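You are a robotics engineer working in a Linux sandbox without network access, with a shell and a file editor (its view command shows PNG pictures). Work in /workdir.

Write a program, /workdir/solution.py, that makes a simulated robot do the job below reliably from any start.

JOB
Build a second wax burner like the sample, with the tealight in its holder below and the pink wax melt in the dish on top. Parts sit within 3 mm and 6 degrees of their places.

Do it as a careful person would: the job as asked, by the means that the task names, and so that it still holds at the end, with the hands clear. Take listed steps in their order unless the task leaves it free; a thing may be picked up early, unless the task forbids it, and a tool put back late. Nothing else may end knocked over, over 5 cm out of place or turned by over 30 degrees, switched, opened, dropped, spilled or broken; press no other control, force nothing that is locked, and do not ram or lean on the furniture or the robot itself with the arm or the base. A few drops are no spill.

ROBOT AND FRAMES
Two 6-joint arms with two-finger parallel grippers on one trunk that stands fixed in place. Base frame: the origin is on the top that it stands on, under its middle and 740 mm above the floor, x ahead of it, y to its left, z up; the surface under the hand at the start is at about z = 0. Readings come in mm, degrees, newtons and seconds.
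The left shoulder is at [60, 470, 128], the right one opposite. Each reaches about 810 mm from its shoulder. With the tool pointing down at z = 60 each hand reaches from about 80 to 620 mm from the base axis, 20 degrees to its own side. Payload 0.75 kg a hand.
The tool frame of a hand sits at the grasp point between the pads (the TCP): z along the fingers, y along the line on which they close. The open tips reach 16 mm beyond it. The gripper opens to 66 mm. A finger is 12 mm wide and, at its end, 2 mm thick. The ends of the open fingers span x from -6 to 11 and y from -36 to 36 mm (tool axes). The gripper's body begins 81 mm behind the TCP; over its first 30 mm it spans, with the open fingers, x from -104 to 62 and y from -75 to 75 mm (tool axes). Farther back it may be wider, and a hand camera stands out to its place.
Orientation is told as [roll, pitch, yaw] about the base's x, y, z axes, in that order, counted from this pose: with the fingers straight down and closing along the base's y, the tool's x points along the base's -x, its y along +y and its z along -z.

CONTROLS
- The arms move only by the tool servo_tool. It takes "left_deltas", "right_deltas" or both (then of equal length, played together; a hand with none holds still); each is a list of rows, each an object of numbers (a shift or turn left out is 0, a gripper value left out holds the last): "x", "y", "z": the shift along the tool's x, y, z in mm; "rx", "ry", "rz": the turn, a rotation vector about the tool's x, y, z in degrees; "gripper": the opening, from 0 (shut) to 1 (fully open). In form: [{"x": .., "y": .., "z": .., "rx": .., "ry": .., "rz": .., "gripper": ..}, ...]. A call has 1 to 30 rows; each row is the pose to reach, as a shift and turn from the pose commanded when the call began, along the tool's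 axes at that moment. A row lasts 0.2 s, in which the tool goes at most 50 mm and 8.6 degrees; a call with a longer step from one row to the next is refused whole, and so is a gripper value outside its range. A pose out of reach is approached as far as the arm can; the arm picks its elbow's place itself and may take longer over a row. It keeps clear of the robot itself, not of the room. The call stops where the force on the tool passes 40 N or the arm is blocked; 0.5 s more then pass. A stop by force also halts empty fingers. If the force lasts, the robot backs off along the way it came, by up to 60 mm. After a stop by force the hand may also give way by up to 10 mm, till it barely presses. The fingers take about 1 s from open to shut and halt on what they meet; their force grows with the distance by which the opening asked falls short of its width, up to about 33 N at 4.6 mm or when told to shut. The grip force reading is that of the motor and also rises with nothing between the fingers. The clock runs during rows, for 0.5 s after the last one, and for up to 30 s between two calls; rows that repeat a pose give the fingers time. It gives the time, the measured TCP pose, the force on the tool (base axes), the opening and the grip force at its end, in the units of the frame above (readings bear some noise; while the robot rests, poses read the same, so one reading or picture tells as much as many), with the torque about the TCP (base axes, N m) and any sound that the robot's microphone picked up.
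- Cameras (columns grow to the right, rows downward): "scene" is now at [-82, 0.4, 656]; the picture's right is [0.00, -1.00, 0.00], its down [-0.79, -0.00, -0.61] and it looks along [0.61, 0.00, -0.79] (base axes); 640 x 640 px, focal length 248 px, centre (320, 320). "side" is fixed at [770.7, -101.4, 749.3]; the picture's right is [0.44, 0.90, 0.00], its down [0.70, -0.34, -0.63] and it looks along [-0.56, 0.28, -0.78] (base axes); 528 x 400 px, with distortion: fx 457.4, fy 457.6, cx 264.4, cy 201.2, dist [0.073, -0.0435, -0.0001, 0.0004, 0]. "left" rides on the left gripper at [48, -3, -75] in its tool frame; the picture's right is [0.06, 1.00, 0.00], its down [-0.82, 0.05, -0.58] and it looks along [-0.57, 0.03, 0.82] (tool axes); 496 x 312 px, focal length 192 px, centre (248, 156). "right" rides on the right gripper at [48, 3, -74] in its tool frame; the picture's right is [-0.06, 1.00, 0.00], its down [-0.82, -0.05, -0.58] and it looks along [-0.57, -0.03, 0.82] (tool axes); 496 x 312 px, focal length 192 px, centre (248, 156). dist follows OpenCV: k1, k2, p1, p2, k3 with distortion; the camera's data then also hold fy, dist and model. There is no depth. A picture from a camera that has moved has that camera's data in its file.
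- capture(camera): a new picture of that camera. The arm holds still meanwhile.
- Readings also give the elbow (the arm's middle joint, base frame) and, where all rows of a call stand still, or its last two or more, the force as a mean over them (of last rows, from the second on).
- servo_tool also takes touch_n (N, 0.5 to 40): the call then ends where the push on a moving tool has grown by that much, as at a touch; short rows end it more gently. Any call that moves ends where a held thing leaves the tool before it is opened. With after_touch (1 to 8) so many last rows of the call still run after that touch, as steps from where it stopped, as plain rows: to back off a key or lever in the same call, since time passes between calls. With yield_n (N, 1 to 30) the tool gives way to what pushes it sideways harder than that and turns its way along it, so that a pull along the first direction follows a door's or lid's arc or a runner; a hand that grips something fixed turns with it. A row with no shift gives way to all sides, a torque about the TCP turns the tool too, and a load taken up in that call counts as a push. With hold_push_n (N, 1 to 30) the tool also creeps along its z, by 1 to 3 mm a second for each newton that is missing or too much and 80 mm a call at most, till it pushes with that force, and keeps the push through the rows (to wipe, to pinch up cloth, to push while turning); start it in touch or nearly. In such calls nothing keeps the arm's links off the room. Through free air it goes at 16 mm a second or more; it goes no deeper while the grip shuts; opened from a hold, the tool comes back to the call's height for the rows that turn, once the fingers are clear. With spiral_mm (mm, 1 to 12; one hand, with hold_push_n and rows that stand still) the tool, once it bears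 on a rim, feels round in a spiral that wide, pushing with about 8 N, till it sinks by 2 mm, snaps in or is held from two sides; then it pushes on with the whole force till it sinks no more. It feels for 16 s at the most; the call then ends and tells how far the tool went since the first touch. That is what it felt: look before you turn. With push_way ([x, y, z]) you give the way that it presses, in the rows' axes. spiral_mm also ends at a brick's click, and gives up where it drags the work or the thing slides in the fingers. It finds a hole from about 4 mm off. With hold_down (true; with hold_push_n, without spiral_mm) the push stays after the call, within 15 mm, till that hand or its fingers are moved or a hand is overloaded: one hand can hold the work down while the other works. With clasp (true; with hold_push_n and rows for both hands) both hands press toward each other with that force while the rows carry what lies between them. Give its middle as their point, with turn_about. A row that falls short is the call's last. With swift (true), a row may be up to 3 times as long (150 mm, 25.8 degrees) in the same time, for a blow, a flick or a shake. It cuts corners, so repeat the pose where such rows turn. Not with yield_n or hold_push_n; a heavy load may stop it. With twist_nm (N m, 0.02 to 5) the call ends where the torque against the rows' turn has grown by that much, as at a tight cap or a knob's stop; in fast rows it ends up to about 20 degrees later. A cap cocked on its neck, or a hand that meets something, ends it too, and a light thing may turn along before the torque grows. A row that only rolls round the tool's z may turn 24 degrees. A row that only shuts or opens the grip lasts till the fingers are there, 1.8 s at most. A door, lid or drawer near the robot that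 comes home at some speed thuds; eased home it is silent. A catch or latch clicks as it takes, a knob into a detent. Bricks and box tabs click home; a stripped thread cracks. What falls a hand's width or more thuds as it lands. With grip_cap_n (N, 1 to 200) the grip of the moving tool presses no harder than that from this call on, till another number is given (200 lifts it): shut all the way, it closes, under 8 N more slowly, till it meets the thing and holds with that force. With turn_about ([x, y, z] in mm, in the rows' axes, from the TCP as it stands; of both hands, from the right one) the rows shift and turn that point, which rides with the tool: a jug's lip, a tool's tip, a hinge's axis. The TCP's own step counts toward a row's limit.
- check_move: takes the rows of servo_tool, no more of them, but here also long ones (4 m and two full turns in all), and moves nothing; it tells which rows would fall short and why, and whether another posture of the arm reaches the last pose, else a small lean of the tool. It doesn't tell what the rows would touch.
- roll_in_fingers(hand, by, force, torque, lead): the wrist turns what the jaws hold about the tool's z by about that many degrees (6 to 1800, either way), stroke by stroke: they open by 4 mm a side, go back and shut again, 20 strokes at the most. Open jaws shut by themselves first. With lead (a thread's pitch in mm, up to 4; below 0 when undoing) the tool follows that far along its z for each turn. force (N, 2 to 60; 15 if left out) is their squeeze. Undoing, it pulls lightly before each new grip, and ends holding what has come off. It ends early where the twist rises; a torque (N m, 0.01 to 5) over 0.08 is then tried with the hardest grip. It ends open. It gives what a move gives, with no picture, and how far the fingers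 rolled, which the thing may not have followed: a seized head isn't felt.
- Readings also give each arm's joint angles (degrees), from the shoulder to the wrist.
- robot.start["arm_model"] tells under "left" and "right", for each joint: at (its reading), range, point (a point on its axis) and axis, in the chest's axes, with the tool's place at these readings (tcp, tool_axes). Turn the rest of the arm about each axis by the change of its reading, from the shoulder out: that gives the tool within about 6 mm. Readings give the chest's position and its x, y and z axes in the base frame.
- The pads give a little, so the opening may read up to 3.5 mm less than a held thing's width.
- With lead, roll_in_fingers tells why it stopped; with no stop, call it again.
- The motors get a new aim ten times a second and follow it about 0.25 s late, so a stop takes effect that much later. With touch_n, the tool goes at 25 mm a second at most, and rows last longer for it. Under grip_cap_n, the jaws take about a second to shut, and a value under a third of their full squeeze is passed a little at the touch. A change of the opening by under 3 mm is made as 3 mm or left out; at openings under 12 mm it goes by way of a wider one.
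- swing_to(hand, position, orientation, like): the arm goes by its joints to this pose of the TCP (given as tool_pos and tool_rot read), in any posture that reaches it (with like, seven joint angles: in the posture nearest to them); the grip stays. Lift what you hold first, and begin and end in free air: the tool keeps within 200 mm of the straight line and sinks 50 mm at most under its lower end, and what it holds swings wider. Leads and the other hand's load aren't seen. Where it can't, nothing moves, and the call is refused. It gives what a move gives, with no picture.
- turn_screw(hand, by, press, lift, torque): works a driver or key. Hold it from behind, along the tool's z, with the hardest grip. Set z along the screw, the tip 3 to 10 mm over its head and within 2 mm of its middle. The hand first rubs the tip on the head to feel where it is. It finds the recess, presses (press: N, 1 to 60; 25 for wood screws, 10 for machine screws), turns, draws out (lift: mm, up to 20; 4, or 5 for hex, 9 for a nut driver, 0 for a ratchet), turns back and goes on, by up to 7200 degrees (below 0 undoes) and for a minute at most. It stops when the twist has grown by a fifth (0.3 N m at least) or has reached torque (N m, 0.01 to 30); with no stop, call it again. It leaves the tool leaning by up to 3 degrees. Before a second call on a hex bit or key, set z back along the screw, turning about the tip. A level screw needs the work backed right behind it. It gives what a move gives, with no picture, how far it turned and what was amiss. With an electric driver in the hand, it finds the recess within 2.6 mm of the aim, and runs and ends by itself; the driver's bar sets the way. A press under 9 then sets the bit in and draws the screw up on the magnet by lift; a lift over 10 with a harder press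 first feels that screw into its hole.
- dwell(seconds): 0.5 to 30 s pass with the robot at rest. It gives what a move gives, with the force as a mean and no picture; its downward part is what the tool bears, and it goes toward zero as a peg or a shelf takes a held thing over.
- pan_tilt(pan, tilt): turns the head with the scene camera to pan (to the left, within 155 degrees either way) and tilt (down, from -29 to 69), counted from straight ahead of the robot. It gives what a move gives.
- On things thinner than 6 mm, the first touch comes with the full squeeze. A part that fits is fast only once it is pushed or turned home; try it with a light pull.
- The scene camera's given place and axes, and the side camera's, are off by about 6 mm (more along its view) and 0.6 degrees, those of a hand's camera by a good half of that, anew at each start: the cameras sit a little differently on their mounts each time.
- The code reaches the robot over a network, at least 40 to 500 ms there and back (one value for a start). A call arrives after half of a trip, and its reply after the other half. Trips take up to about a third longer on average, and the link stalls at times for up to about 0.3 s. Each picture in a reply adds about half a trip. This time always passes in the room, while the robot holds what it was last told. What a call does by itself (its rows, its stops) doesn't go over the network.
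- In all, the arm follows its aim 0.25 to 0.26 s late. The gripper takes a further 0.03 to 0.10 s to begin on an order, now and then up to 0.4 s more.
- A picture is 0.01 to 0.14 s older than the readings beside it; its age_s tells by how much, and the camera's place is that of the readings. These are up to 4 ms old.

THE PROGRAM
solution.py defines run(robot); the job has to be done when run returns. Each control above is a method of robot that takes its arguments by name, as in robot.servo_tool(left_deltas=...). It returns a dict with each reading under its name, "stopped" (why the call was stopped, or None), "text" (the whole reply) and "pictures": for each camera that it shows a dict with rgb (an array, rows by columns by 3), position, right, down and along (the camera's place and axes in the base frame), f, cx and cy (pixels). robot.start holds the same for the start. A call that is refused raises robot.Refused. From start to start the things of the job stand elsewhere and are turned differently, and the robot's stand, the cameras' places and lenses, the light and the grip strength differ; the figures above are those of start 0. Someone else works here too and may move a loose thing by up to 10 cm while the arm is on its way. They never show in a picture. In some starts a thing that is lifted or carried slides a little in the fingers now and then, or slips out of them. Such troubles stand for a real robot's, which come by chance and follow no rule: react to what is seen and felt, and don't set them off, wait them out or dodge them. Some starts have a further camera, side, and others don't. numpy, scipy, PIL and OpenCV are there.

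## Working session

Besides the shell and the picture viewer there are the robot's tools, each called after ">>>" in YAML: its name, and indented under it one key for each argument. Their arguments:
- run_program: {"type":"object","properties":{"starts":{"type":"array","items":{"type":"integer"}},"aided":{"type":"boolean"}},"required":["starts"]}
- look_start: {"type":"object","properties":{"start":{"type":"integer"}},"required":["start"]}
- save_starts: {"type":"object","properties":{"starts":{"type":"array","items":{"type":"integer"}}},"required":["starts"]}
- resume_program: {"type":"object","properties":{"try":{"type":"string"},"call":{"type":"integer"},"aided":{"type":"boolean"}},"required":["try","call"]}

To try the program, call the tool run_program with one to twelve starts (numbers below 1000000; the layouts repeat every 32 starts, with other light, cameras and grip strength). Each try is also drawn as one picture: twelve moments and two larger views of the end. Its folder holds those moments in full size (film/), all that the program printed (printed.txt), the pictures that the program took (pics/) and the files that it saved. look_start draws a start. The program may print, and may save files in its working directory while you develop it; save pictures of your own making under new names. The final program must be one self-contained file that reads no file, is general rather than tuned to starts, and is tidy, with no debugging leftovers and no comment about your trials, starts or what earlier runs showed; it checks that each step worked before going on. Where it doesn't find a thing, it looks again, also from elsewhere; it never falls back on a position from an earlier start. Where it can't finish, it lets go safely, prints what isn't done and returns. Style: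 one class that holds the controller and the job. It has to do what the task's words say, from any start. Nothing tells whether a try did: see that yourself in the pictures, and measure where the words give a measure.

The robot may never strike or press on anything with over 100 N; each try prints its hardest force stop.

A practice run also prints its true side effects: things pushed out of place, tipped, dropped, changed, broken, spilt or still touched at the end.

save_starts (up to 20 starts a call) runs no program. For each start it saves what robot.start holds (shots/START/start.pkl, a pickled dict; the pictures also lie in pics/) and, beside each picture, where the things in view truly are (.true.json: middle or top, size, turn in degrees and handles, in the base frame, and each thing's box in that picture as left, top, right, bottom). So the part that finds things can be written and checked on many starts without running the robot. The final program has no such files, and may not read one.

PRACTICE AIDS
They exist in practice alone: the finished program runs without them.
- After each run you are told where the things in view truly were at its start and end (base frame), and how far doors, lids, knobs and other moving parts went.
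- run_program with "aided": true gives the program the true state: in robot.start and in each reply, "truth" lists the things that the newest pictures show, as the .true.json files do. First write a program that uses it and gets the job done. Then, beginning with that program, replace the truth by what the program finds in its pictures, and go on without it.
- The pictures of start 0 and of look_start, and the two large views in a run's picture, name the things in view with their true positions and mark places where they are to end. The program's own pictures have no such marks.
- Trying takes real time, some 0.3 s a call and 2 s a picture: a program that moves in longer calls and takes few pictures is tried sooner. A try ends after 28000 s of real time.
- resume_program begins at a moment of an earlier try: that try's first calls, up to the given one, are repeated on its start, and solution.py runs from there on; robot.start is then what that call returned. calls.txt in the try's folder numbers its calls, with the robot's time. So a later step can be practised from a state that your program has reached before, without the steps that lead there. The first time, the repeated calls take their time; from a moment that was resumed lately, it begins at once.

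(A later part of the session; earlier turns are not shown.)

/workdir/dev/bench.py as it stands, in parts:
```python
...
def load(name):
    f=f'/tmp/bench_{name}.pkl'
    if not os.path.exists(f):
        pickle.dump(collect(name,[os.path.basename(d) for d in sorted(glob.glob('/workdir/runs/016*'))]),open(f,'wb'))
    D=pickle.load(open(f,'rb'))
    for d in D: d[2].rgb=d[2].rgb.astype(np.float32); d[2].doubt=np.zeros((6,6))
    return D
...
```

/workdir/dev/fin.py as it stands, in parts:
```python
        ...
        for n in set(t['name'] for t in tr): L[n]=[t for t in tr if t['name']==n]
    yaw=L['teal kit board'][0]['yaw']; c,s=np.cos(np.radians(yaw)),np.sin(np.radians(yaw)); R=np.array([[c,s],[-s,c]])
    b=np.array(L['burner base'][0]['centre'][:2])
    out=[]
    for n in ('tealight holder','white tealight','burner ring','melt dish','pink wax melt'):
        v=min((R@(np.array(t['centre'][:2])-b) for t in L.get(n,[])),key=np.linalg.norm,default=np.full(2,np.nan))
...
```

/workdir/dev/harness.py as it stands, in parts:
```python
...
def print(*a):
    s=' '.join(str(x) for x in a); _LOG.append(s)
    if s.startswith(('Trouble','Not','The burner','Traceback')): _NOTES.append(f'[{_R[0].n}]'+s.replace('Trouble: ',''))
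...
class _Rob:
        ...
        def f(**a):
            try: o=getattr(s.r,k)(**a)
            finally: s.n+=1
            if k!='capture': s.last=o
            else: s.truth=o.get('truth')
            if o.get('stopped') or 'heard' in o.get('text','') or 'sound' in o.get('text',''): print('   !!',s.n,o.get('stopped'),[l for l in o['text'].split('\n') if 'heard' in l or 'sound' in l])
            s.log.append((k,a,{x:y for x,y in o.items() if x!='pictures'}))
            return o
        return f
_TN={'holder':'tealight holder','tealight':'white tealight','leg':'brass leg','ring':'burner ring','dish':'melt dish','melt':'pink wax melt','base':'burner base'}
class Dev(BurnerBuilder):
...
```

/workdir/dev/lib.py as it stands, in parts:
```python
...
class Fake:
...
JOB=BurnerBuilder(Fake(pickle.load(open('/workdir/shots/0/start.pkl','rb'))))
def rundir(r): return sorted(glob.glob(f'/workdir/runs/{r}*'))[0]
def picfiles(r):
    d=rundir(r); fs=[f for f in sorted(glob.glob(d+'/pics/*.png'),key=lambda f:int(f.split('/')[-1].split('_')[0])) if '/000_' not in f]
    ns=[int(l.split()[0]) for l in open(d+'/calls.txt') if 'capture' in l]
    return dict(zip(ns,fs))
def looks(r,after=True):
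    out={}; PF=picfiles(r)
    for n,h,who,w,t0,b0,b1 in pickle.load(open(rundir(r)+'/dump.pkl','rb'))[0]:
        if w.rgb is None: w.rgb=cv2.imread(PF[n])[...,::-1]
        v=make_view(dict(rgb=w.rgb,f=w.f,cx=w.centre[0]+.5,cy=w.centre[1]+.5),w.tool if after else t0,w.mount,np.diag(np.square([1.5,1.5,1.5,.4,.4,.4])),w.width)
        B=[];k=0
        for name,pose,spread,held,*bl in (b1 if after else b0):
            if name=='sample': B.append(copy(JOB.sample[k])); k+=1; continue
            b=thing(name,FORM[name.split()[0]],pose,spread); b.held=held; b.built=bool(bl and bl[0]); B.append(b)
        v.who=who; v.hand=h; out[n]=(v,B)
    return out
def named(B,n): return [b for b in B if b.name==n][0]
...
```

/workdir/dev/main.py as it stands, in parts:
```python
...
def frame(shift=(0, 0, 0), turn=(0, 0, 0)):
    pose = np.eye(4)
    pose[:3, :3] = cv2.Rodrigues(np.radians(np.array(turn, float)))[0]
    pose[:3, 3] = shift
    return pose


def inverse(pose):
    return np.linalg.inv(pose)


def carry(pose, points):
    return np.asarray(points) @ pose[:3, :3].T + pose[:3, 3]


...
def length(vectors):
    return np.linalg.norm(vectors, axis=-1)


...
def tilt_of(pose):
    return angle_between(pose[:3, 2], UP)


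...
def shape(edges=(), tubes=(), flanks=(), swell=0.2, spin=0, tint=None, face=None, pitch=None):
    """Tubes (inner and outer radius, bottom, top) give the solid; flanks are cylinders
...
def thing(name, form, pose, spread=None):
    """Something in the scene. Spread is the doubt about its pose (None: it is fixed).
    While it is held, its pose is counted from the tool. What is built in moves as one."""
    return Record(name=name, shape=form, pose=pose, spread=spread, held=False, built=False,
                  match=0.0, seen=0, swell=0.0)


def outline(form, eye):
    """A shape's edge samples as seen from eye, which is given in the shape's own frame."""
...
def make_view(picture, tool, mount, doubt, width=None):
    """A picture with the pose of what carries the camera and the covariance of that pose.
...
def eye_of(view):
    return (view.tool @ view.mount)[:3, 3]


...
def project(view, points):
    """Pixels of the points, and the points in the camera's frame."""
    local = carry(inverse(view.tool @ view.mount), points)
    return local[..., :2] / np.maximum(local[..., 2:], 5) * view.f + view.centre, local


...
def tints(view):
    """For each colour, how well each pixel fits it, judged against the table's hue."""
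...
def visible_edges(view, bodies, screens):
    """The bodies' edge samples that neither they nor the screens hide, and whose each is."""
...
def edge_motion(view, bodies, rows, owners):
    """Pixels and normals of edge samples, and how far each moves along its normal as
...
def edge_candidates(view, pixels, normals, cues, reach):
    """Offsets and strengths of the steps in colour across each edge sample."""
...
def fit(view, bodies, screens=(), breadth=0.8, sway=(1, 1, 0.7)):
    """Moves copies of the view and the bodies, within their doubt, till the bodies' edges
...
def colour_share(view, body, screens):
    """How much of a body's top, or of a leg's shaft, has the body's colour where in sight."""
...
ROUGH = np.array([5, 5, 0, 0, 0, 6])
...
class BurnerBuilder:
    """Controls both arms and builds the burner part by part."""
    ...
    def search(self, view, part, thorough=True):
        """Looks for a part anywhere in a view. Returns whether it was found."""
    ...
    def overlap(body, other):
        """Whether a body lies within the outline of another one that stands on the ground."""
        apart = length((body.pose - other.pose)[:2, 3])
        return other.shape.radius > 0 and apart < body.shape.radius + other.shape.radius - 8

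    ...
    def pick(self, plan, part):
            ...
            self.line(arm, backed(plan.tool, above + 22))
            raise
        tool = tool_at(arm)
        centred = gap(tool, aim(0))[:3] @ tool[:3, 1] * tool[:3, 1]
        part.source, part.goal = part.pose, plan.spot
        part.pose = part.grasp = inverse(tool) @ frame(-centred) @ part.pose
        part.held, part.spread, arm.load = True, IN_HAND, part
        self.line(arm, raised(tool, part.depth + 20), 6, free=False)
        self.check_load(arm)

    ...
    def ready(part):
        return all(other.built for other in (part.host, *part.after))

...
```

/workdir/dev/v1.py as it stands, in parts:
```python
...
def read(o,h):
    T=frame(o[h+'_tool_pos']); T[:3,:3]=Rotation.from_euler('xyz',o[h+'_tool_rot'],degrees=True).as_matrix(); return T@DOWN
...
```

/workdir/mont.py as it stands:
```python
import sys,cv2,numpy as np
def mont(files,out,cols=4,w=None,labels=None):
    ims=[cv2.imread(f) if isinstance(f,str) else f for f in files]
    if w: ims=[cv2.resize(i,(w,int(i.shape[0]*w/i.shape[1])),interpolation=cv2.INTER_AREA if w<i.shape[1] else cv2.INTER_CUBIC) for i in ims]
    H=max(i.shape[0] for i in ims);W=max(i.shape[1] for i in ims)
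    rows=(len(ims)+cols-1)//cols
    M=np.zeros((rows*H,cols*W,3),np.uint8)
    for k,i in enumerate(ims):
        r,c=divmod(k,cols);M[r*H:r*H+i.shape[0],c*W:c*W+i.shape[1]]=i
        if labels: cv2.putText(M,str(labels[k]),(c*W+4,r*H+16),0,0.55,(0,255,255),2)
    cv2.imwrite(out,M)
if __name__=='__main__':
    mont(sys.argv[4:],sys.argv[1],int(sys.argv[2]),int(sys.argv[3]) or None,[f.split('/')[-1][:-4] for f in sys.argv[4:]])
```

```bash
cd /workdir; sed -n 1,48p runs/019_start39/log.txt | cut -c1-230; sed -n 1,30p runs/019_start62/log.txt | cut -c1-230
```

```text
  [1] follow<survey n=2 miss [ 0.  -0.  -0.1  0.  -0.  -0. ] F [ 0.4  0.8 -0.2] w 65.9
  [2] follow<pass_over n=4 miss [ 0.4 -0.9  0.  -0.1 -0.   0.1] F [-0.8 -0.9  0.5] w 65.9
  [3] follow<survey n=4 miss [-0.5  0.1 -1.7 -0.   0.2 -0.1] F [-0.1 -0.4  0. ] w 65.9
  [4] follow<pass_over n=4 miss [ 0.5  0.2  1.7  0.1 -0.3  0. ] F [0.1 0.9 0.6] w 65.9
  search dish True [-297.8   87.6    9. ] ax(0.0,-0.0) yaw 0.0 0.99/120 
  search holder False  0.00/0 
  search melt True [-153.5 -133.6    0. ] ax(0.0,-0.0) yaw 16.0 1.00/90 
  search tealight True [-140.7  -65.7    9. ] ax(0.0,-0.0) yaw 0.0 1.00/80 
kit [177.2  49.9  -0. ] ax(0.0,-0.0) yaw -90.3
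== holder find 5 7.6
  search holder False  0.00/0 
  search holder False  0.00/0 
  search holder False  0.00/0 
== calibrate left 11
  [12] follow<pass_over n=23 miss [-2.1  3.  -6.1  0.4  1.3 -0.2] F [-0.4  1.3 -1.2] w 65.9
  [13] grip 40 -> 40.1 force 0.0
  [15] grip 66 -> 65.9 force 0.0
  [17] look left calibrate tool [ -8.1  47.5 185.6] w 65.9 corr [ 1.6  9.2  1.6 -0.9  0.2 -0.4] err [ 1.6  9.2  1.6 -0.9  0.2 -0.4] hits 747/802 base:1.00/182 leg 1:1.00/98 leg 2:0.91/98
  mount left [ 48.7  -3.6 -73.1]
  [18] follow<pass_over n=4 miss [ 1.2 -1.6 -2.3  0.1 -0.1 -0. ] F [ 0.8 -2.6  1.5] w 65.9
  [19] look left inspect tool [-28.5  -1.5 198. ] w 65.9 corr [ 0.3  0.1  0.3 -0.1 -0.   0.1] err [ 1.8  9.3  1.8 -1.   0.2 -0.3] hits 862/929 base:0.97/182 leg 1:0.99/98 leg 2:0.97/98 ring:0.97/93
  search holder True [-3.6 34.2 22. ] ax(-0.1,-0.1) yaw 0.1 1.00/110 TRUE [-58. -62.  18.] tilt 0
  plan holder left cost 13 q [71.5 22.8 93.6 -0.9 63.  -3.3] lean 0 spot None 1.0s
== holder pick 19 29.9
  [20] follow<pass_over n=7 miss [-1.   2.8  0.8  0.1  0.1  0.4] F [-0.6 -0.1  0.4] w 65.9
  [21] look left pick tool [-2.  37.2 93.2] w 65.9 corr [-0.7 -0.5 -0.3  0.2 -0.2 -0. ] err [ 1.1  8.9  1.4 -0.8 -0.  -0.1] hits 570/628 base:0.93/132 holder:1.00/110 leg 1:0.88/98 leg 2:0.83/98
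        holder  at [-3.9 36.4 22.1] ax(-0.1,-0.0) yaw 0.1 seat miss [-4.8 -1.6  0.1  0.  -0.1  0. ] TRUE-est [-54.1 -98.4 -13. ] tilt 0 base [-0.9  0.  -0. ]
  [22] follow<line n=3 miss [-0.3  0.2  0.8  0.   0.1 -0.1] F [ 0.7  1.  -0.3] w 65.9
  [23] look left pick tool [-0.9 37.6 71.4] w 65.9 corr [ 0.1  0.1 -0.2 -0.   0.1 -0. ] err [ 1.1  9.   1.2 -0.8  0.1 -0.1] hits 482/520 base:0.92/120 holder:0.89/110 leg 1:1.00/55 leg 2:0.95/57
        holder  at [-3.9 36.3 22.3] ax(-0.2,-0.0) yaw 0.1 seat miss [-5.  -1.8  0.3  0.  -0.2  0. ] TRUE-est [-54.1 -98.3 -13.2] tilt 0 base [-1.1 -0.1 -0. ]
  [24] follow<line n=3 miss [ 0.6  0.2  0.8  0.   0.  -0. ] F [ 0.4 -0.1  0.1] w 65.9
  [25] look left pick tool [ 0.4 37.6 51. ] w 65.9 corr [ 0.4  0.2 -0.1  0.  -0.   0.1] err [ 1.5  9.3  1.1 -0.7  0.   0. ] hits 430/467 base:0.82/114 holder:0.96/110 leg 1:0.98/42 leg 2:0.98/45
        holder  at [-4.5 36.  22.4] ax(-0.2,-0.1) yaw 0.1 seat miss [-6.1 -2.2  0.4  0.1 -0.2 -0. ] TRUE-est [-53.5 -97.9 -13.3] tilt 0 base [-1.6 -0.2 -0. ]
  [26] follow<line n=2 miss [-0.2  0.3 -2.1  0.  -0.   0.1] F [ 0.9 -0.9 -0.2] w 65.9
  [27] grip 0 -> 0.0 force 24.5
  [28] grip 66 -> 65.9 force 0.0
  [29] follow<line n=5 miss [-1.4  0.8 -1.6 -0.1  0.4 -0. ] F [-0.4 -0.6 -0.8] w 65.9
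Trouble: the fingers missed the holder
  plan holder right cost 7 q [73.8 45.2 54.6 -0.1 80.5 -1.1] lean 0 spot None 0.1s
== calibrate right 29
  [30] follow<pass_over n=28 miss [ 4.1 -0.1  4.3  1.1 -1.2 -0.4] F [ 1.  -1.9  0.3] w 65.9
  [31] follow<pass_over n=24 miss [ 1.3  1.7 -7.5  0.9 -1.3 -0.2] F [-0.4 -1.3 -0.7] w 65.9
  [32] grip 40 -> 40.1 force 0.0
  [34] grip 66 -> 65.9 force 0.2
  [36] look right calibrate tool [101.4  22.9 182.9] w 65.9 corr [ 0.7 12.  -0.2  1.6 -1.1 -1. ] err [ 0.7 12.  -0.2  1.6 -1.1 -1. ] hits 929/950 base:0.98/142 holder:0.88/110 leg 1:0.99/96 leg 2:1.00/92 leg 3:0.97/96 ring:0.99/19
        holder  at [ 7.2 36.2 22.2] ax(0.1,-0.1) yaw 0.1 seat miss [ 7.7 -1.9  0.2  0.1  0.1  0. ] TRUE-est [-65.3 -98.2 -13.1] tilt 0 base [ 0.4 -0.1 -0. ]
  mount right [ 40.9   5.5 -66.5]
  plan holder right cost 2 q [74.  40.9 62.5  1.7 75.9 -1.9] lean 0 spot None 0.1s
  [1] follow<survey n=2 miss [ 0.1 -0.   0.   0.  -0.  -0. ] F [-0.3  0.2  0.4] w 66.0
  [2] follow<pass_over n=11 miss [-1.4  0.  -0.7 -0.5 -0.   0.2] F [ 1.7 -0.3  1. ] w 66.0
  [3] follow<survey n=4 miss [-0.8 -0.2 -2.2 -0.   0.3  0. ] F [-0.3 -0.4 -0.8] w 66.0
  [4] follow<pass_over n=4 miss [-0.9  0.5  2.5  0.2 -0.4 -0.1] F [-0.2 -0.6  1.2] w 66.0
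  search dish True [-260.1  138.2    0. ] ax(0.0,-0.0) yaw -0.0 1.00/120 
  search holder False  0.00/0 
  search melt True [-193.6  -58.1    9. ] ax(0.0,-0.0) yaw 7.1 1.00/96 
  search tealight True [-217.4 -135.6    0. ] ax(0.0,-0.0) yaw -0.0 1.00/80 
kit [171.8  32.    0. ] ax(0.0,-0.0) yaw -90.1
== holder find 5 9.3
  search holder False  0.00/0 
  search holder False  0.00/0 
  search holder False  0.00/0 
== calibrate left 11
  [12] follow<pass_over n=23 miss [ 2.9 -0.1 -4.2  0.4  0.6  0. ] F [ 0.2 -0.9  0.3] w 66.0
  [13] grip 40 -> 39.9 force 0.0
  [15] grip 66 -> 66.0 force 0.1
  [17] look left calibrate tool [-23.2  43.2 183.8] w 66.0 corr [-3.3 13.3 -2.3  1.5  2.9 -1.8] err [-3.3 13.3 -2.3  1.5  2.9 -1.8] hits 806/856 base:1.00/179 leg 1:0.96/98 leg 2:0.91/97 ring:0.95/19
  mount left [ 45.2  -5.4 -72.8]
  [18] follow<pass_over n=4 miss [ 0.6 -0.9 -2.4 -0.   0.4 -0.3] F [ 1.3 -1.5  0.9] w 66.0
  [19] look left inspect tool [-29.7  -1.1 197.8] w 66.0 corr [-0.3 -0.2  0.2 -0.1  0.2  0.1] err [-3.2 13.7 -2.8  1.7  2.9 -1.9] hits 857/924 base:0.98/182 leg 1:0.99/98 leg 2:0.92/98 ring:0.97/89
  search holder True [-3.3 34.2 22. ] ax(-0.1,-0.1) yaw 0.0 1.00/110 TRUE [-58. -62.  18.] tilt 0
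  plan holder right cost 3 q [ 74.2  40.   64.2  -0.2  75.9 -30.7] lean 0 spot None 0.1s
== calibrate right 19
  [20] follow<pass_over n=24 miss [ 2.3 -2.1  1.4  0.5 -1.1 -0.2] F [ 0.2 -0.1  0.3] w 66.0
  [21] follow<pass_over n=24 miss [-0.2  1.9 -9.2  0.9 -1.4  0.3] F [ 1.7  1.2 -0.2] w 66.0
  [22] grip 40 -> 39.9 force 0.1
  [24] grip 66 -> 66.0 force 0.2
  [26] look right calibrate tool [ 75.1  20.9 184.4] w 66.0 corr [-6.4  5.1  3.5  0.7  1.2 -0.3] err [-6.4  5.1  3.5  0.7  1.2 -0.3] hits 858/902 base:0.98/145 holder:0.88/110 leg 1:1.00/96 leg 2:0.72/92 leg 3:1.00/51 ring:0.99/19
        holder  at [ 5.8 35.7 22. ] ax(0.3,-0.2) yaw 0.0 seat miss [ 6.2 -2.2  0.   0.2  0.3  0. ] TRUE-est [-63.9 -97.7 -12.9] tilt 0 base [ 0.4  0.1 -0. ]
```

```bash
cd /workdir; python - <<'E'
import cv2,glob,sys
sys.path.insert(0,'.')
from mont import mont
ims=[];lab=[]
for r in ('019_start39','019_start62','017_start7'):
    fs=sorted(glob.glob(f'runs/{r}/pics/*scene.png'))
    im=cv2.imread(fs[1]); ims.append(cv2.resize(im[300:500,200:440],None,fx=3,fy=3,interpolation=cv2.INTER_CUBIC)); lab.append(r)
ims.append(cv2.imread('runs/019_start39/L019.jpg')); lab.append('19')
mont(ims,'pics/z.png',2,720,lab)
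E
head -9 runs/017_start7/log.txt | cut -c1-150;  grep "search holder" runs/017_start30/log.txt | cut -c1-150
```

```text
  [1] survey<survey n=2 miss [-0.4 -0.3 -0.  -0.1  0.1  0. ] F [-1.1 -0.4 -0.9] w 66.0
  [2] pass_over<park n=5 miss [ 1.3  0.3 -2.  -0.2  0.6  0.1] F [ 1.6 -1.5 -0.1] w 66.0
  [3] survey<survey n=4 miss [-0.8 -0.1 -2.9  0.1  0.3 -0.1] F [ 0.  -0.5 -0.3] w 66.0
  [4] pass_over<park n=4 miss [ 1.  -0.4  2.5  0.  -0.5  0.1] F [ 1.6 -1.3  0.9] w 66.0
  search dish True [-297.7   87.4    9. ] ax(0.0,-0.0) yaw -0.0 1.00/120 
  search holder False  0.00/0 
  search melt True [-153.6 -133.6    0. ] ax(0.0,-0.0) yaw -5.3 1.00/91 
  search tealight True [-140.5  -66.1    9. ] ax(0.0,-0.0) yaw 0.0 0.99/80 
kit [172.3  50.6   0. ] ax(0.0,0.0) yaw -89.9
  search holder True [-58.1 -62.7   9. ] ax(0.0,-0.0) yaw -0.0 0.98/133 
  search holder True [-57.2 -62.1   9. ] ax(-0.0,0.0) yaw -0.0 0.89/123 TRUE [-58. -62.  18.] tilt 0
  search holder True [ 0.8 38.5 22. ] ax(0.0,0.0) yaw 0.5 0.99/110 TRUE [ 0. 38. 31.] tilt 0
```

View /workdir/pics/z.png

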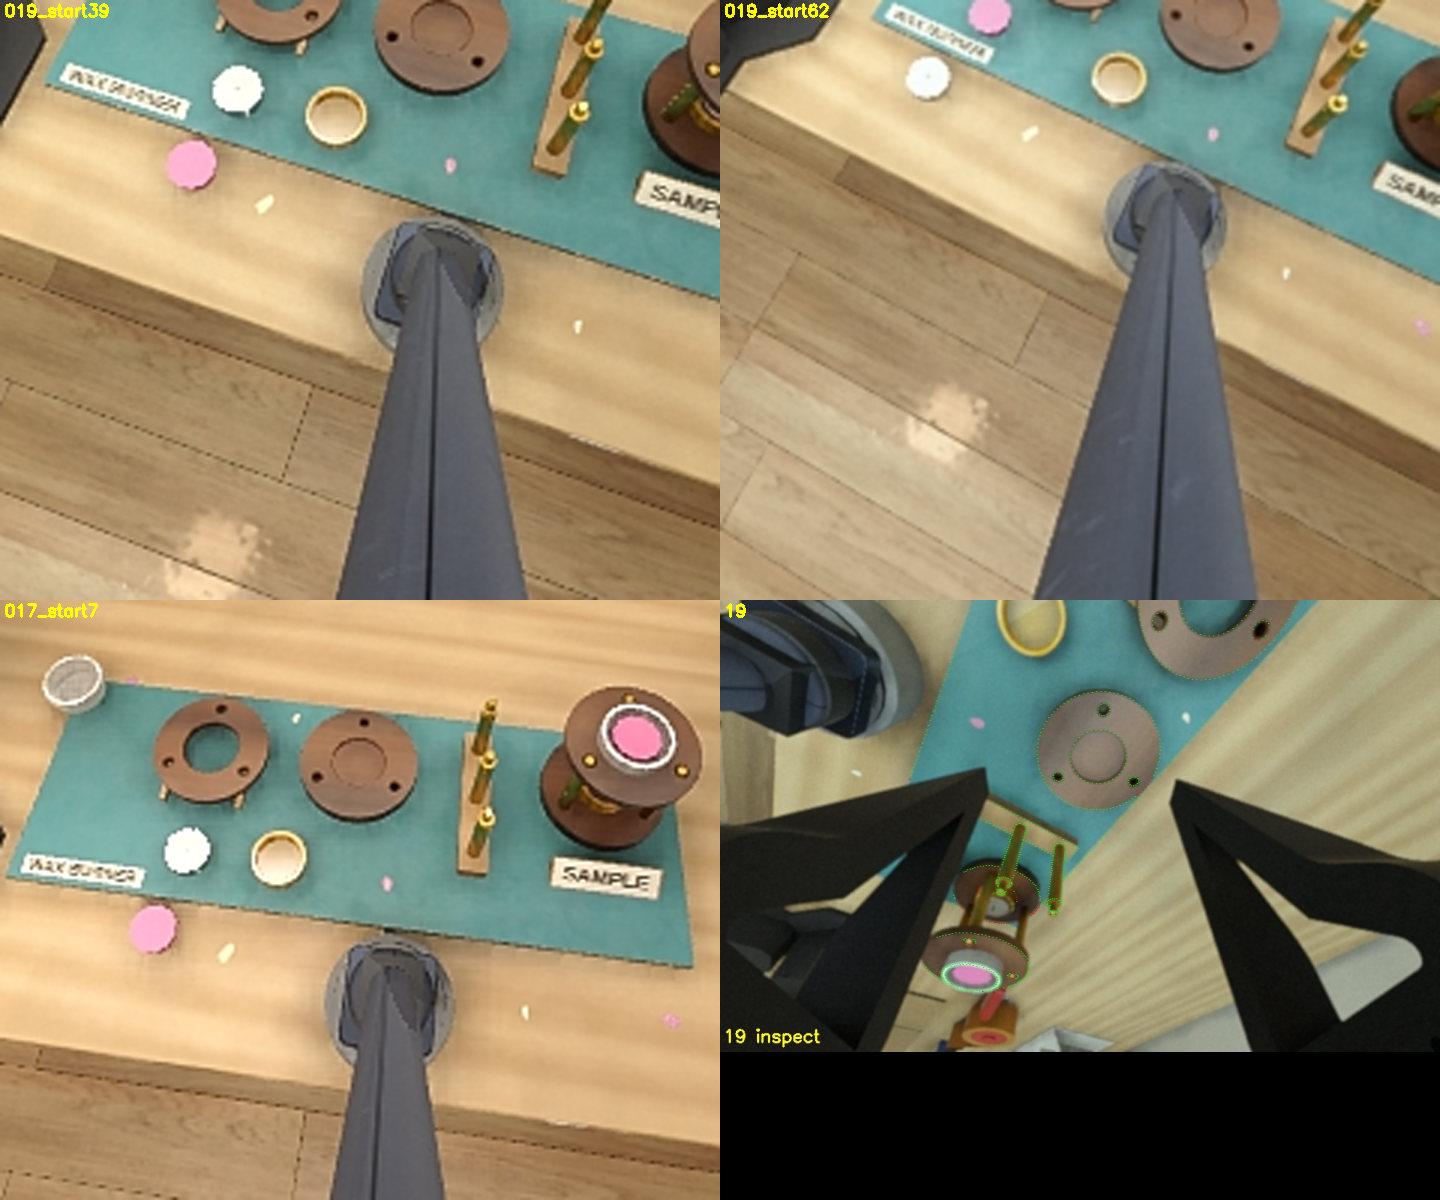

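```bash
cd /workdir/dev; cat truth.py; cat v2.py; cat show.py; cat > ht.py <<'E'
from lib import *
ims=[]
for r in ('019_start39','019_start62','017_start7','018_start32'):
    d=rundir(r); f=list(picfiles(r).values())[0]; j=json.load(open(f[:-4]+'.json')); rgb=cv2.imread(f)[...,::-1]
    v=make_view(dict(rgb=rgb,f=j['f'],cx=j['cx'],cy=j['cy']),np.eye(4),np.eye(4),None); T=tints(v)
    log=open(d+'/log.txt').read()
    g=T['gold']; 
    box={'019_start39':(395,440,270,330),'019_start62':(395,440,270,330),'017_start7':(395,440,270,330),'018_start32':(285,330,255,315)}[r]
    y0,y1,x0,x1=360,460,230,360
    if r=='018_start32': y0,y1,x0,x1=260,360,230,360
    ims+= [cv2.resize(np.ascontiguousarray(rgb[y0:y1,x0:x1,::-1]),None,fx=5,fy=5,interpolation=0),cv2.resize(cv2.cvtColor((g[y0:y1,x0:x1]*255).astype(np.uint8),8),None,fx=5,fy=5,interpolation=0)]
mont(ims,'/workdir/pics/z.png',4,400,None)
E
python ht.py
```

```text
import json,glob,numpy as np
def truth(s):
    T={}
    for f in sorted(glob.glob(f'/workdir/shots/{s%32}/pics/*.true.json')):
        for t in json.load(open(f))['things']: T[(t['name'],tuple(t['centre']))]=t
    D={}
    for k,t in sorted(T.items()): D.setdefault(k[0].split()[-1],[]).append(t)
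    return D
import sys,pickle,time; sys.path[:0]=['.','dev']
exec(open('dev/main.py').read()+open('dev/show.py').read())
from mont import mont
from truth import truth
np.set_printoptions(precision=1,suppress=True,linewidth=200)
class Fake:
    Refused=KeyError
    def __init__(s,st): s.start=st
    def capture(s,camera): return s.start
    def pan_tilt(s,**k): pass
class B(BurnerBuilder):
    def follow(s,*a,**k): pass
    def park(s,a): pass
    def head_view(s,p,r):
        v=super().head_view(p,r); s.vs.append(v); return v
def make(s):
    st=pickle.load(open(f'shots/{s}/start.pkl','rb')); b=B(Fake(st)); b.vs=[]; return b
if __name__=='__main__':
  for s in range(32):
    b=make(s); t=time.time()
    try: b.survey()
    except RuntimeError as e: print(s,e,[(v.hits,v.samples) for v in b.vs[:4]]); continue
    T=truth(s); K=inverse(b.room); bd=(T.get('board') or T['base'])[0]; KT=frame((*bd['centre'][:2],0),(0,0,bd['yaw']))@frame((0,0 if 'board' in T else -38,0))
    out=[]
    for p in b.parts:
        if p.name in('holder','tealight','dish','melt'):
            if p.pose is None: out.append(p.name+' NONE')
            elif p.name in T: out.append(f"{p.name} {length((carry(p.pose,(0,0,p.shape.height/2))-carry(inverse(KT),T[p.name][0]['centre']))[:2]):.0f}")
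    print(s,gap(KT,K)[[0,1,5]],sorted([int(v.hits) for v in b.vs])[::-1],out,round(time.time()-t,1))
def overlay(view, bodies, screens=(), sc=2):
    im=cv2.resize(np.clip(view.rgb,0,255).astype(np.uint8)[...,::-1],None,fx=sc,fy=sc,interpolation=cv2.INTER_CUBIC)
    rows,owners=visible_edges(view,bodies,screens)
    if len(rows):
        px,n,_=edge_motion(view,bodies,rows,owners); off,st=edge_candidates(view,px,n,rows[:,9:12],3)
        met=(st*(np.abs(off)<1.1)).max(1)>0.1
        for u,m in zip(px,met):
            x,y=np.round((u+0.5)*sc-0.5).astype(int); im[max(y-(sc>2),0):y+1,max(x-(sc>2),0):x+1]=(0,255,0) if m else (0,0,255)
            if sc<=2: im[y,min(x+1,im.shape[1]-1)]=(0,255,0) if m else (0,0,255)
    return im
```

View /workdir/pics/z.png

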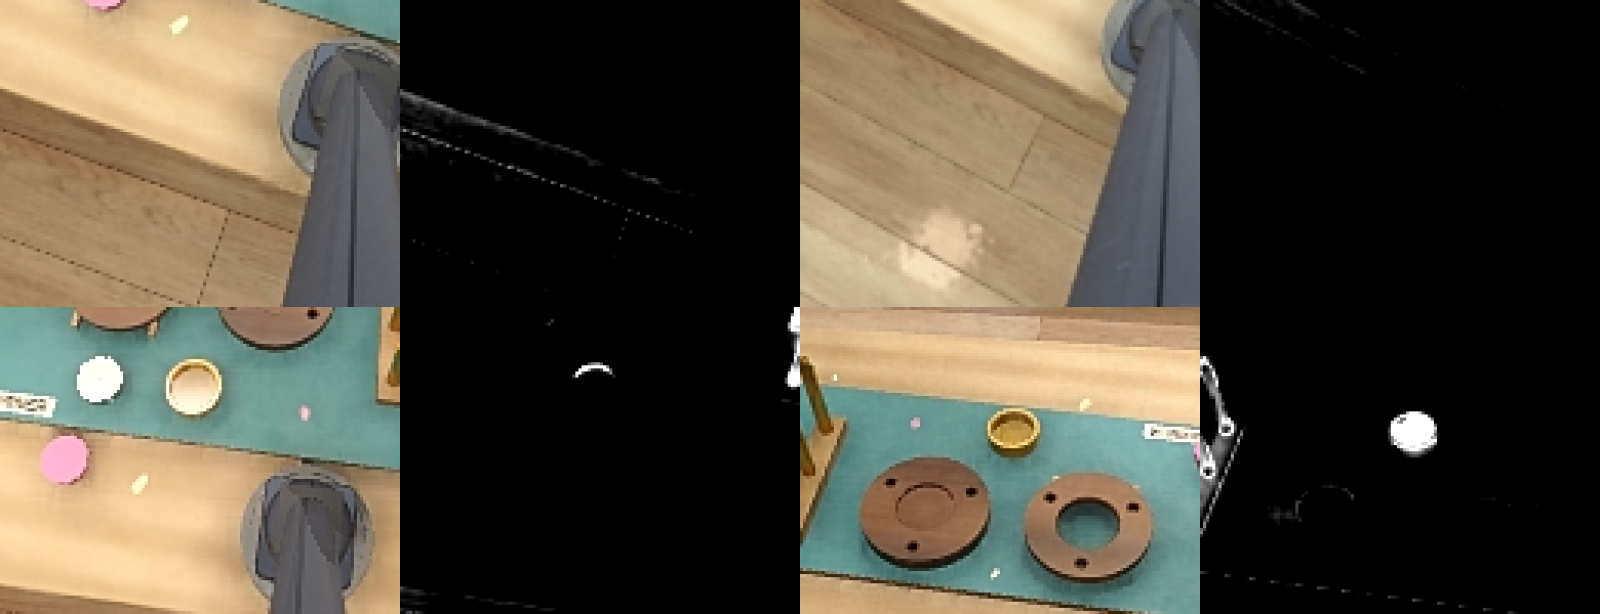

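```bash
cd /workdir/dev; cat > fp.py <<'E'
# all hypotheses of search() on logged hand views, with features and labels
from lib import *
import os
TN={'holder':'tealight holder','tealight':'white tealight','leg':'brass leg','ring':'burner ring','dish':'melt dish','melt':'pink wax melt','base':'burner base'}
def states(r):
    d=rundir(r); dump,log,room=pickle.load(open(d+'/dump.pkl','rb')); PF=picfiles(r); K=None; seen={}
    for n,h,who,w,t0,b0,b1 in dump:
        T=log[n-1][2].get('truth') or []
        for t in T:
            if t['name']=='teal kit board': K=inverse(frame((*t['centre'][:2],0),(0,0,t['yaw'])))
        if K is None: continue
        yield n,who,w,b1,[(t['name'],carry(K,t['centre']),t.get('tilt',0)) for t in T if 'centre' in t],room,PF[n]
def job_at(w,b1,room,f):
    j=BurnerBuilder(Fake(JOB.robot.start)); j.room=room
    for a in j.arms: a.root=room@a.root
    for name,pose,spread,held,built in b1:
        for p in [j.base,*j.parts]:
            if p.name==name: p.pose,p.spread,p.held,p.built,p.sighted=pose,spread,held,built,True
    v=make_view(dict(rgb=cv2.imread(f)[...,::-1],f=w.f,cx=w.centre[0]+.5,cy=w.centre[1]+.5),w.tool,w.mount,w.doubt,w.width)
    return j,v
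def graded(v,b,others):
    rows,owners=visible_edges(v,[b],others)
    if not len(rows): return 0
    rows[:,:3]+=rows[:,6:9]*b.swell
    px,n,_=edge_motion(v,[b],rows,owners); off,st=edge_candidates(v,px,n,rows[:,9:12],3)
    s=(st*(np.abs(off)<1.1)).max(1); return [np.mean(s>x) for x in (.1,.2,.3,.4,.5)]
def one(r):
    out=[]; rng=np.random.default_rng(1)
    for n,who,w,b1,T,room,f in states(r):
        if who=='check_load' or rng.random()>{'pick':.12,'judge':.6}.get(who,1): continue
        for name in ('holder','tealight','dish','melt','ring'):
            j,v=job_at(w,b1,room,f); p=named(j.parts,name)
            if any(q.held for q in j.parts) or any(q.built and (q.host is p or p in q.after) for q in j.parts if q is not p): continue
            if name=='ring' and rng.random()>.3: continue
            p.pose=None; p.sighted=False; p.built=False
            if not j.ready(p) and rng.random()>.3: continue
            others=j.others(p); steady=copy(v); steady.doubt=np.zeros((6,6)); samples=len(outline(p.shape,np.full(3,200)))
            tr=[c for nm,c,t in T if nm==TN[name]]
            for kind,poses in enumerate((j.likely_poses,j.resting_poses,j.fallen_poses)):
                if kind==2 and (rng.random()>.25 or any(o[0]==r and o[1]==n and o[2]==name and o[4]<6 for o in out)): continue
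                for pose,spread,bias in poses(v,p):
                    fd=fit(steady,[thing(name,p.shape,pose,spread)],others)[1][0]
                    if any(j.overlap(fd,o) for o in (others if kind==1 else j.sample)): continue
                    if kind==1 and (tilt_of(fd.pose)>7)==(spread is ROUGH): continue
                    if fd.seen<10: continue
                    mid=carry(fd.pose,(0,0,{'tealight':11.5}.get(name,p.shape.height/2)))
                    dist=min([length(mid-c) for c in tr],default=999)
                    out.append((r,n,name,kind,dist,bias,fd.match,min(1,fd.seen/(.55*samples)),colour_share(v,fd,others),graded(v,fd,others),length(mid-eye_of(v)),mid,who))
    return out
if __name__=='__main__':
    from multiprocessing import Pool
    R=[d.split('/')[-1] for d in sorted(glob.glob('/workdir/runs/01[789]_*'))]
    res=sum(Pool(2).map(one,R,1),[]); pickle.dump(res,open('fp.pkl','wb')); print(len(res))
E
sed -i "s|^def rundir(r).*|def rundir(r): return sorted(glob.glob(f'/workdir/runs/{r}') or glob.glob(f'/workdir/runs/{r}*'))[0]|" lib.py; export OMP_NUM_THREADS=1 OPENBLAS_NUM_THREADS=1; time python fp.py
```

```text
9249
real	2m36.056s
user	4m56.970s
sys	0m10.619s
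```

```bash
cd /workdir/dev; cat > fp2.py <<'E'
import pickle,numpy as np,collections
np.set_printoptions(precision=2,suppress=True,linewidth=220)
R=pickle.load(open('fp.pkl','rb'))
G=collections.defaultdict(list)
for o in R: G[o[:3]].append(o)
def cur(o): return o[5]+.65*o[6]*o[7]+.35*o[8]
for name in ('holder','tealight','dish','melt','ring'):
    TP=[];FP=[]
    for k,os in G.items():
        if k[2]!=name: continue
        t=[o for o in os if o[4]<6 and o[7]>.8]; f=[o for o in os if o[4]>20]
        if t: TP.append(max(t,key=cur))
        for kind in range(3):
            ff=[o for o in f if o[3]==kind]
            if ff: FP.append(max(ff,key=cur))
    print('==',name,len(TP),len(FP))
    q=lambda x,p:np.quantile(x,p)
    print(' TP score',q([cur(o) for o in TP],[0,.02,.05,.2,.5]),'colour',q([o[8] for o in TP],[0,.02,.05,.2,.5]),'g.3',q([o[9][2] for o in TP],[0,.02,.05,.2,.5]))
    for o in sorted(TP,key=cur)[:4]: print('   tp',o[0],o[1],o[3],f'{cur(o):.2f} m{o[6]:.2f} s{o[7]:.2f} c{o[8]:.2f}',np.array(o[9]),round(o[10]),o[11].round(),o[12])
    for kind in range(3):
        F=sorted([o for o in FP if o[3]==kind],key=cur)[::-1]
        print('  FP kind',kind,len(F),'over .65:',sum(cur(o)>.65 for o in F),'over .72:',sum(cur(o)>.72 for o in F))
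        for o in F[:4]:
            if cur(o)>.62: print('   fp',o[0],o[1],f'{cur(o):.2f} m{o[6]:.2f} s{o[7]:.2f} c{o[8]:.2f}',np.array(o[9]),round(o[10]),o[11].round(),round(o[4]),o[12])
E
python fp2.py
```

```text
== holder 140 254
 TP score [0.46 0.65 0.7  0.74 0.89] colour [0.04 0.14 0.16 0.26 0.68] g.3 [0.52 0.83 0.89 0.93 0.98]
   tp 018_start36 13 1 0.46 m0.61 s1.00 c0.19 [0.62 0.59 0.56 0.54 0.5 ] 192 [-56. -60.  18.] inspect
   tp 018_start36 11 1 0.62 m0.85 s1.00 c0.20 [0.85 0.85 0.85 0.84 0.83] 294 [-56. -62.  18.] calibrate
   tp 017_start26 61 0 0.64 m1.00 s0.81 c0.20 [1. 1. 1. 1. 1.] 145 [-0. 39. 31.] judge
   tp 018_start35 11 1 0.66 m0.95 s1.00 c0.11 [0.96 0.95 0.95 0.95 0.95] 288 [-57. -61.  18.] calibrate
  FP kind 0 72 over .65: 41 over .72: 0
   fp 019_start77 11 0.69 m1.00 s1.00 c0.00 [1.   1.   1.   0.99 0.94] 240 [ 3. 41. 31.] 201 calibrate
   fp 019_start44 11 0.69 m1.00 s1.00 c0.00 [1.   0.98 0.97 0.91 0.9 ] 246 [ 2. 41. 31.] 120 calibrate
   fp 018_start33 11 0.69 m1.00 s1.00 c0.00 [1.   1.   0.99 0.99 0.96] 237 [ 1. 41. 31.] 120 calibrate
   fp 017_start26 11 0.69 m1.00 s1.00 c0.00 [1.   0.99 0.99 0.99 0.95] 236 [ 2. 41. 31.] 112 calibrate
  FP kind 1 180 over .65: 8 over .72: 5
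   fp 017_start28 21 0.87 m0.87 s1.00 c0.89 [0.85 0.83 0.82 0.78 0.75] 385 [-201. -103.   14.] 24 calibrate
   fp 017_start29 11 0.86 m0.82 s1.00 c0.95 [0.85 0.82 0.79 0.76 0.66] 366 [-163. -121.   20.] 20 calibrate
   fp 018_start41 11 0.83 m0.85 s1.00 c0.82 [0.82 0.81 0.8  0.8  0.77] 379 [-189. -103.   14.] 26 calibrate
   fp 018_start47 20 0.80 m0.87 s1.00 c0.70 [0.9  0.88 0.86 0.84 0.77] 416 [-245.  -91.   13.] 22 calibrate
  FP kind 2 2 over .65: 0 over .72: 0
== tealight 203 302
 TP score [0.59 0.87 0.93 0.98 1.  ] colour [0.   0.97 0.99 1.   1.  ] g.3 [0.52 0.83 0.89 0.94 0.98]
   tp 019_start49 13 1 0.59 m0.94 s0.84 c0.20 [0.94 0.86 0.73 0.69 0.61] 226 [-141.  -67.   21.] inspect
   tp 018_start42 62 0 0.66 m0.95 s1.00 c0.00 [0.95 0.95 0.95 0.95 0.95] 134 [ 2. 38. 37.] judge
   tp 018_start36 36 1 0.71 m0.59 s1.00 c0.97 [0.6  0.57 0.52 0.41 0.21] 296 [-149. -116.   16.] judge
   tp 017_start30 136 0 0.83 m0.96 s0.81 c1.00 [0.96 0.96 0.96 0.96 0.96] 242 [ 3. 38. 39.] judge
  FP kind 0 20 over .65: 1 over .72: 0
   fp 019_start51 48 0.71 m0.89 s1.00 c0.27 [0.89 0.88 0.86 0.8  0.7 ] 224 [-1. 37. 37.] 220 calibrate
  FP kind 1 279 over .65: 152 over .72: 123
   fp 019_start77 11 0.95 m0.95 s0.99 c1.00 [0.93 0.93 0.92 0.88 0.85] 445 [-300.  -65.   15.] 180 calibrate
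   fp 019_start51 13 0.95 m0.95 s1.00 c0.98 [0.95 0.95 0.94 0.88 0.81] 529 [-199.  -98.   16.] 27 inspect
   fp 019_start77 104 0.94 m0.93 s1.00 c1.00 [0.91 0.86 0.83 0.67 0.58] 424 [-322.  -75.   18.] 341 judge
   fp 019_start59 94 0.92 m0.90 s0.99 c0.99 [0.85 0.85 0.8  0.73 0.68] 519 [-314.   61.   19.] 315 pick
  FP kind 2 3 over .65: 3 over .72: 3
   fp 019_start77 158 0.90 m0.98 s0.99 c0.99 [0.97 0.95 0.95 0.92 0.83] 407 [-318.  -90.   23.] 342 inspect
   fp 017_start31 186 0.85 m0.84 s1.00 c0.94 [0.84 0.81 0.75 0.6  0.51] 393 [-329.  -24.   12.] 336 inspect
   fp 018_start54 167 0.82 m0.89 s0.94 c1.00 [0.86 0.84 0.79 0.74 0.7 ] 372 [-304.  155.   20.] 328 inspect
== dish 138 236
 TP score [0.72 0.77 0.79 0.95 0.99] colour [0.28 0.28 0.3  0.97 1.  ] g.3 [0.54 0.6  0.91 0.97 0.99]
   tp 018_start40 58 1 0.72 m0.58 s1.00 c0.98 [0.58 0.55 0.54 0.49 0.47] 361 [-242. -122.   13.] judge
   tp 018_start56 162 1 0.72 m0.59 s1.00 c0.98 [0.59 0.59 0.57 0.46 0.41] 412 [-304.  -86.   19.] judge
   tp 019_start43 237 1 0.76 m0.67 s1.00 c0.97 [0.63 0.62 0.62 0.61 0.6 ] 267 [-299.   -1.   22.] inspect
   tp 019_start49 63 1 0.77 m0.69 s1.00 c0.95 [0.68 0.64 0.56 0.49 0.35] 376 [-306.   45.   21.] inspect
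  FP kind 0 6 over .65: 0 over .72: 0
  FP kind 1 228 over .65: 37 over .72: 20
   fp 019_start39 36 1.00 m1.00 s1.00 c1.00 [1. 1. 1. 1. 1.] 518 [-316.   92.   13.] 21 calibrate
   fp 019_start77 58 0.97 m0.96 s1.00 c1.00 [0.96 0.96 0.96 0.96 0.96] 447 [-324.  -81.   13.] 32 judge
   fp 017_start6 69 0.95 m0.93 s1.00 c1.00 [0.93 0.93 0.93 0.93 0.93] 383 [-250. -113.   13.] 25 judge
   fp 018_start45 66 0.94 m0.91 s1.00 c1.00 [0.91 0.91 0.91 0.91 0.91] 449 [-327.  -81.   13.] 34 judge
  FP kind 2 2 over .65: 1 over .72: 1
   fp 018_start54 246 0.76 m0.85 s0.91 c0.96 [0.86 0.74 0.42 0.25 0.07] 538 [-581. -214.   15.] 641 inspect
== melt 89 76
 TP score [0.37 0.82 0.88 0.96 0.99] colour [0.81 0.93 0.95 0.99 1.  ] g.3 [0.12 0.7  0.93 0.97 1.  ]
   tp 018_start42 224 1 0.37 m0.13 s1.00 c0.81 [0.13 0.12 0.12 0.11 0.08] 121 [-187.  258.    9.] pick
   tp 017_start12 279 0 0.76 m0.61 s0.93 c1.00 [0.66 0.65 0.64 0.61 0.61] 139 [  2.  42. 118.] judge
   tp 018_start47 283 0 0.83 m0.74 s0.92 c1.00 [0.73 0.73 0.72 0.62 0.61] 146 [  2.  39. 118.] judge
   tp 018_start36 213 0 0.85 m0.78 s0.91 c1.00 [0.9  0.9  0.9  0.9  0.89] 146 [  2.  38. 118.] judge
  FP kind 0 7 over .65: 0 over .72: 0
  FP kind 1 69 over .65: 21 over .72: 19
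   fp 019_start44 231 0.90 m0.84 s1.00 c0.99 [0.81 0.75 0.63 0.57 0.5 ] 475 [-578.  107.    9.] 395 inspect
   fp 018_start33 202 0.87 m0.80 s1.00 c1.00 [0.8  0.72 0.68 0.63 0.57] 430 [-575.    9.    9.] 309 inspect
   fp 018_start36 192 0.87 m0.79 s1.00 c1.00 [0.77 0.72 0.64 0.5  0.45] 494 [-578.   78.    9.] 416 inspect
   fp 019_start77 142 0.86 m0.94 s1.00 c0.74 [0.89 0.81 0.73 0.61 0.57] 377 [-188. -104.   16.] 20 judge
  FP kind 2 0 over .65: 0 over .72: 0
== ring 16 81
 TP score [0.78 0.8  0.82 0.88 0.92] colour [0.28 0.32 0.4  0.56 0.68] g.3 [0.85 0.87 0.9  0.97 0.99]
   tp 019_start86 261 0 0.78 m0.99 s1.00 c0.28 [0.99 0.99 0.98 0.97 0.95] 149 [  0.  39. 112.] judge
   tp 018_start41 186 0 0.84 m0.99 s1.00 c0.44 [0.99 0.99 0.99 0.99 0.99] 150 [ -0.  37. 112.] judge
   tp 018_start46 222 0 0.87 m0.98 s1.00 c0.56 [0.98 0.98 0.98 0.97 0.92] 140 [  1.  38. 112.] judge
   tp 017_start26 182 0 0.88 m1.00 s1.00 c0.55 [1.   1.   1.   1.   0.99] 148 [  1.  39. 112.] judge
  FP kind 0 31 over .65: 0 over .72: 0
  FP kind 1 49 over .65: 5 over .72: 2
   fp 019_start44 229 0.84 m0.79 s1.00 c0.94 [0.78 0.66 0.54 0.39 0.23] 538 [ -28. -355.    5.] 408 judge
   fp 019_start77 189 0.74 m0.80 s1.00 c0.64 [0.79 0.69 0.57 0.44 0.32] 415 [-280. -350.    5.] 490 inspect
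   fp 018_start40 157 0.71 m0.71 s1.00 c0.72 [0.68 0.57 0.44 0.28 0.13] 390 [-377. -309.    5.] 524 inspect
   fp 018_start46 222 0.70 m0.77 s1.00 c0.59 [0.77 0.65 0.53 0.44 0.31] 549 [  24. -373.    5.] 425 judge
  FP kind 2 1 over .65: 0 over .72: 0
```

```bash
cd /workdir/dev; cat > cr.py <<'E'
# cr.py run:n:x,y,z ... raw crops round a board point, with colour numbers
from fp import *
ims=[];lab=[]
for spec in sys.argv[1:]:
    r,n,p=spec.split(':'); p=np.array(p.split(','),float)
    for k,who,w,b1,T,room,f in states(r):
        if k==int(n):
            j,v=job_at(w,b1,room,f); c=project(v,p)[0].astype(int); im=cv2.copyMakeBorder(cv2.imread(f),60,60,60,60,0)
            ims.append(cv2.resize(im[c[1]:c[1]+120,c[0]:c[0]+120],None,fx=3,fy=3,interpolation=cv2.INTER_CUBIC)); lab.append(f'{r[4:]} {n}')
            rgb=v.rgb[c[1]-3:c[1]+4,c[0]+3:c[0]+8].mean((0,1)); l=np.log(rgb+10)
            logs=np.log(v.rgb+10); red,blue,light=logs[...,0]-logs[...,1],logs[...,2]-logs[...,1],v.rgb.max(2)
            table=(np.abs(red-0.17)<0.13)&(np.abs(blue+0.33)<0.2)&(light>130)
            print(spec,rgb.round(),np.array([l[0]-l[1],l[2]-l[1]]),'table',table.sum(),np.array([np.median(red[table]),np.median(blue[table]),np.median(light[table])]))
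mont(ims,'/workdir/pics/z.png',4,360,lab)
E
python cr.py 018_start42:62:0,38,42 019_start49:13:-141,-67,25 019_start51:48:0,38,30 018_start36:13:-56,-60,20 017_start26:61:0,38,40 018_start35:11:-57,-61,20 019_start77:11:0,38,25 018_start42:224:-187,258,18
```

```text
018_start42:62:0,38,42 [203. 178. 150.] [ 0.12 -0.17] table 29328 [  0.12  -0.17 152.  ]
019_start49:13:-141,-67,25 [42. 35. 25.] [ 0.13 -0.25] table 36241 [  0.15  -0.3  192.  ]
019_start51:48:0,38,30 [214. 189. 154.] [ 0.12 -0.2 ] table 68185 [  0.15  -0.3  183.  ]
018_start36:13:-56,-60,20 [254. 254. 254.] [0. 0.] table 29706 [  0.15  -0.28 215.  ]
017_start26:61:0,38,40 [242. 229. 203.] [ 0.05 -0.12] table 34629 [  0.16  -0.28 213.  ]
018_start35:11:-57,-61,20 [255. 249. 222.] [ 0.02 -0.11] table 57843 [  0.18  -0.3  209.  ]
019_start77:11:0,38,25 [140. 106.  79.] [ 0.26 -0.27] table 55485 [  0.18  -0.31 198.  ]
018_start42:224:-187,258,18 [184.  87. 108.] [0.69 0.19] table 82224 [  0.23  -0.35 201.  ]
```

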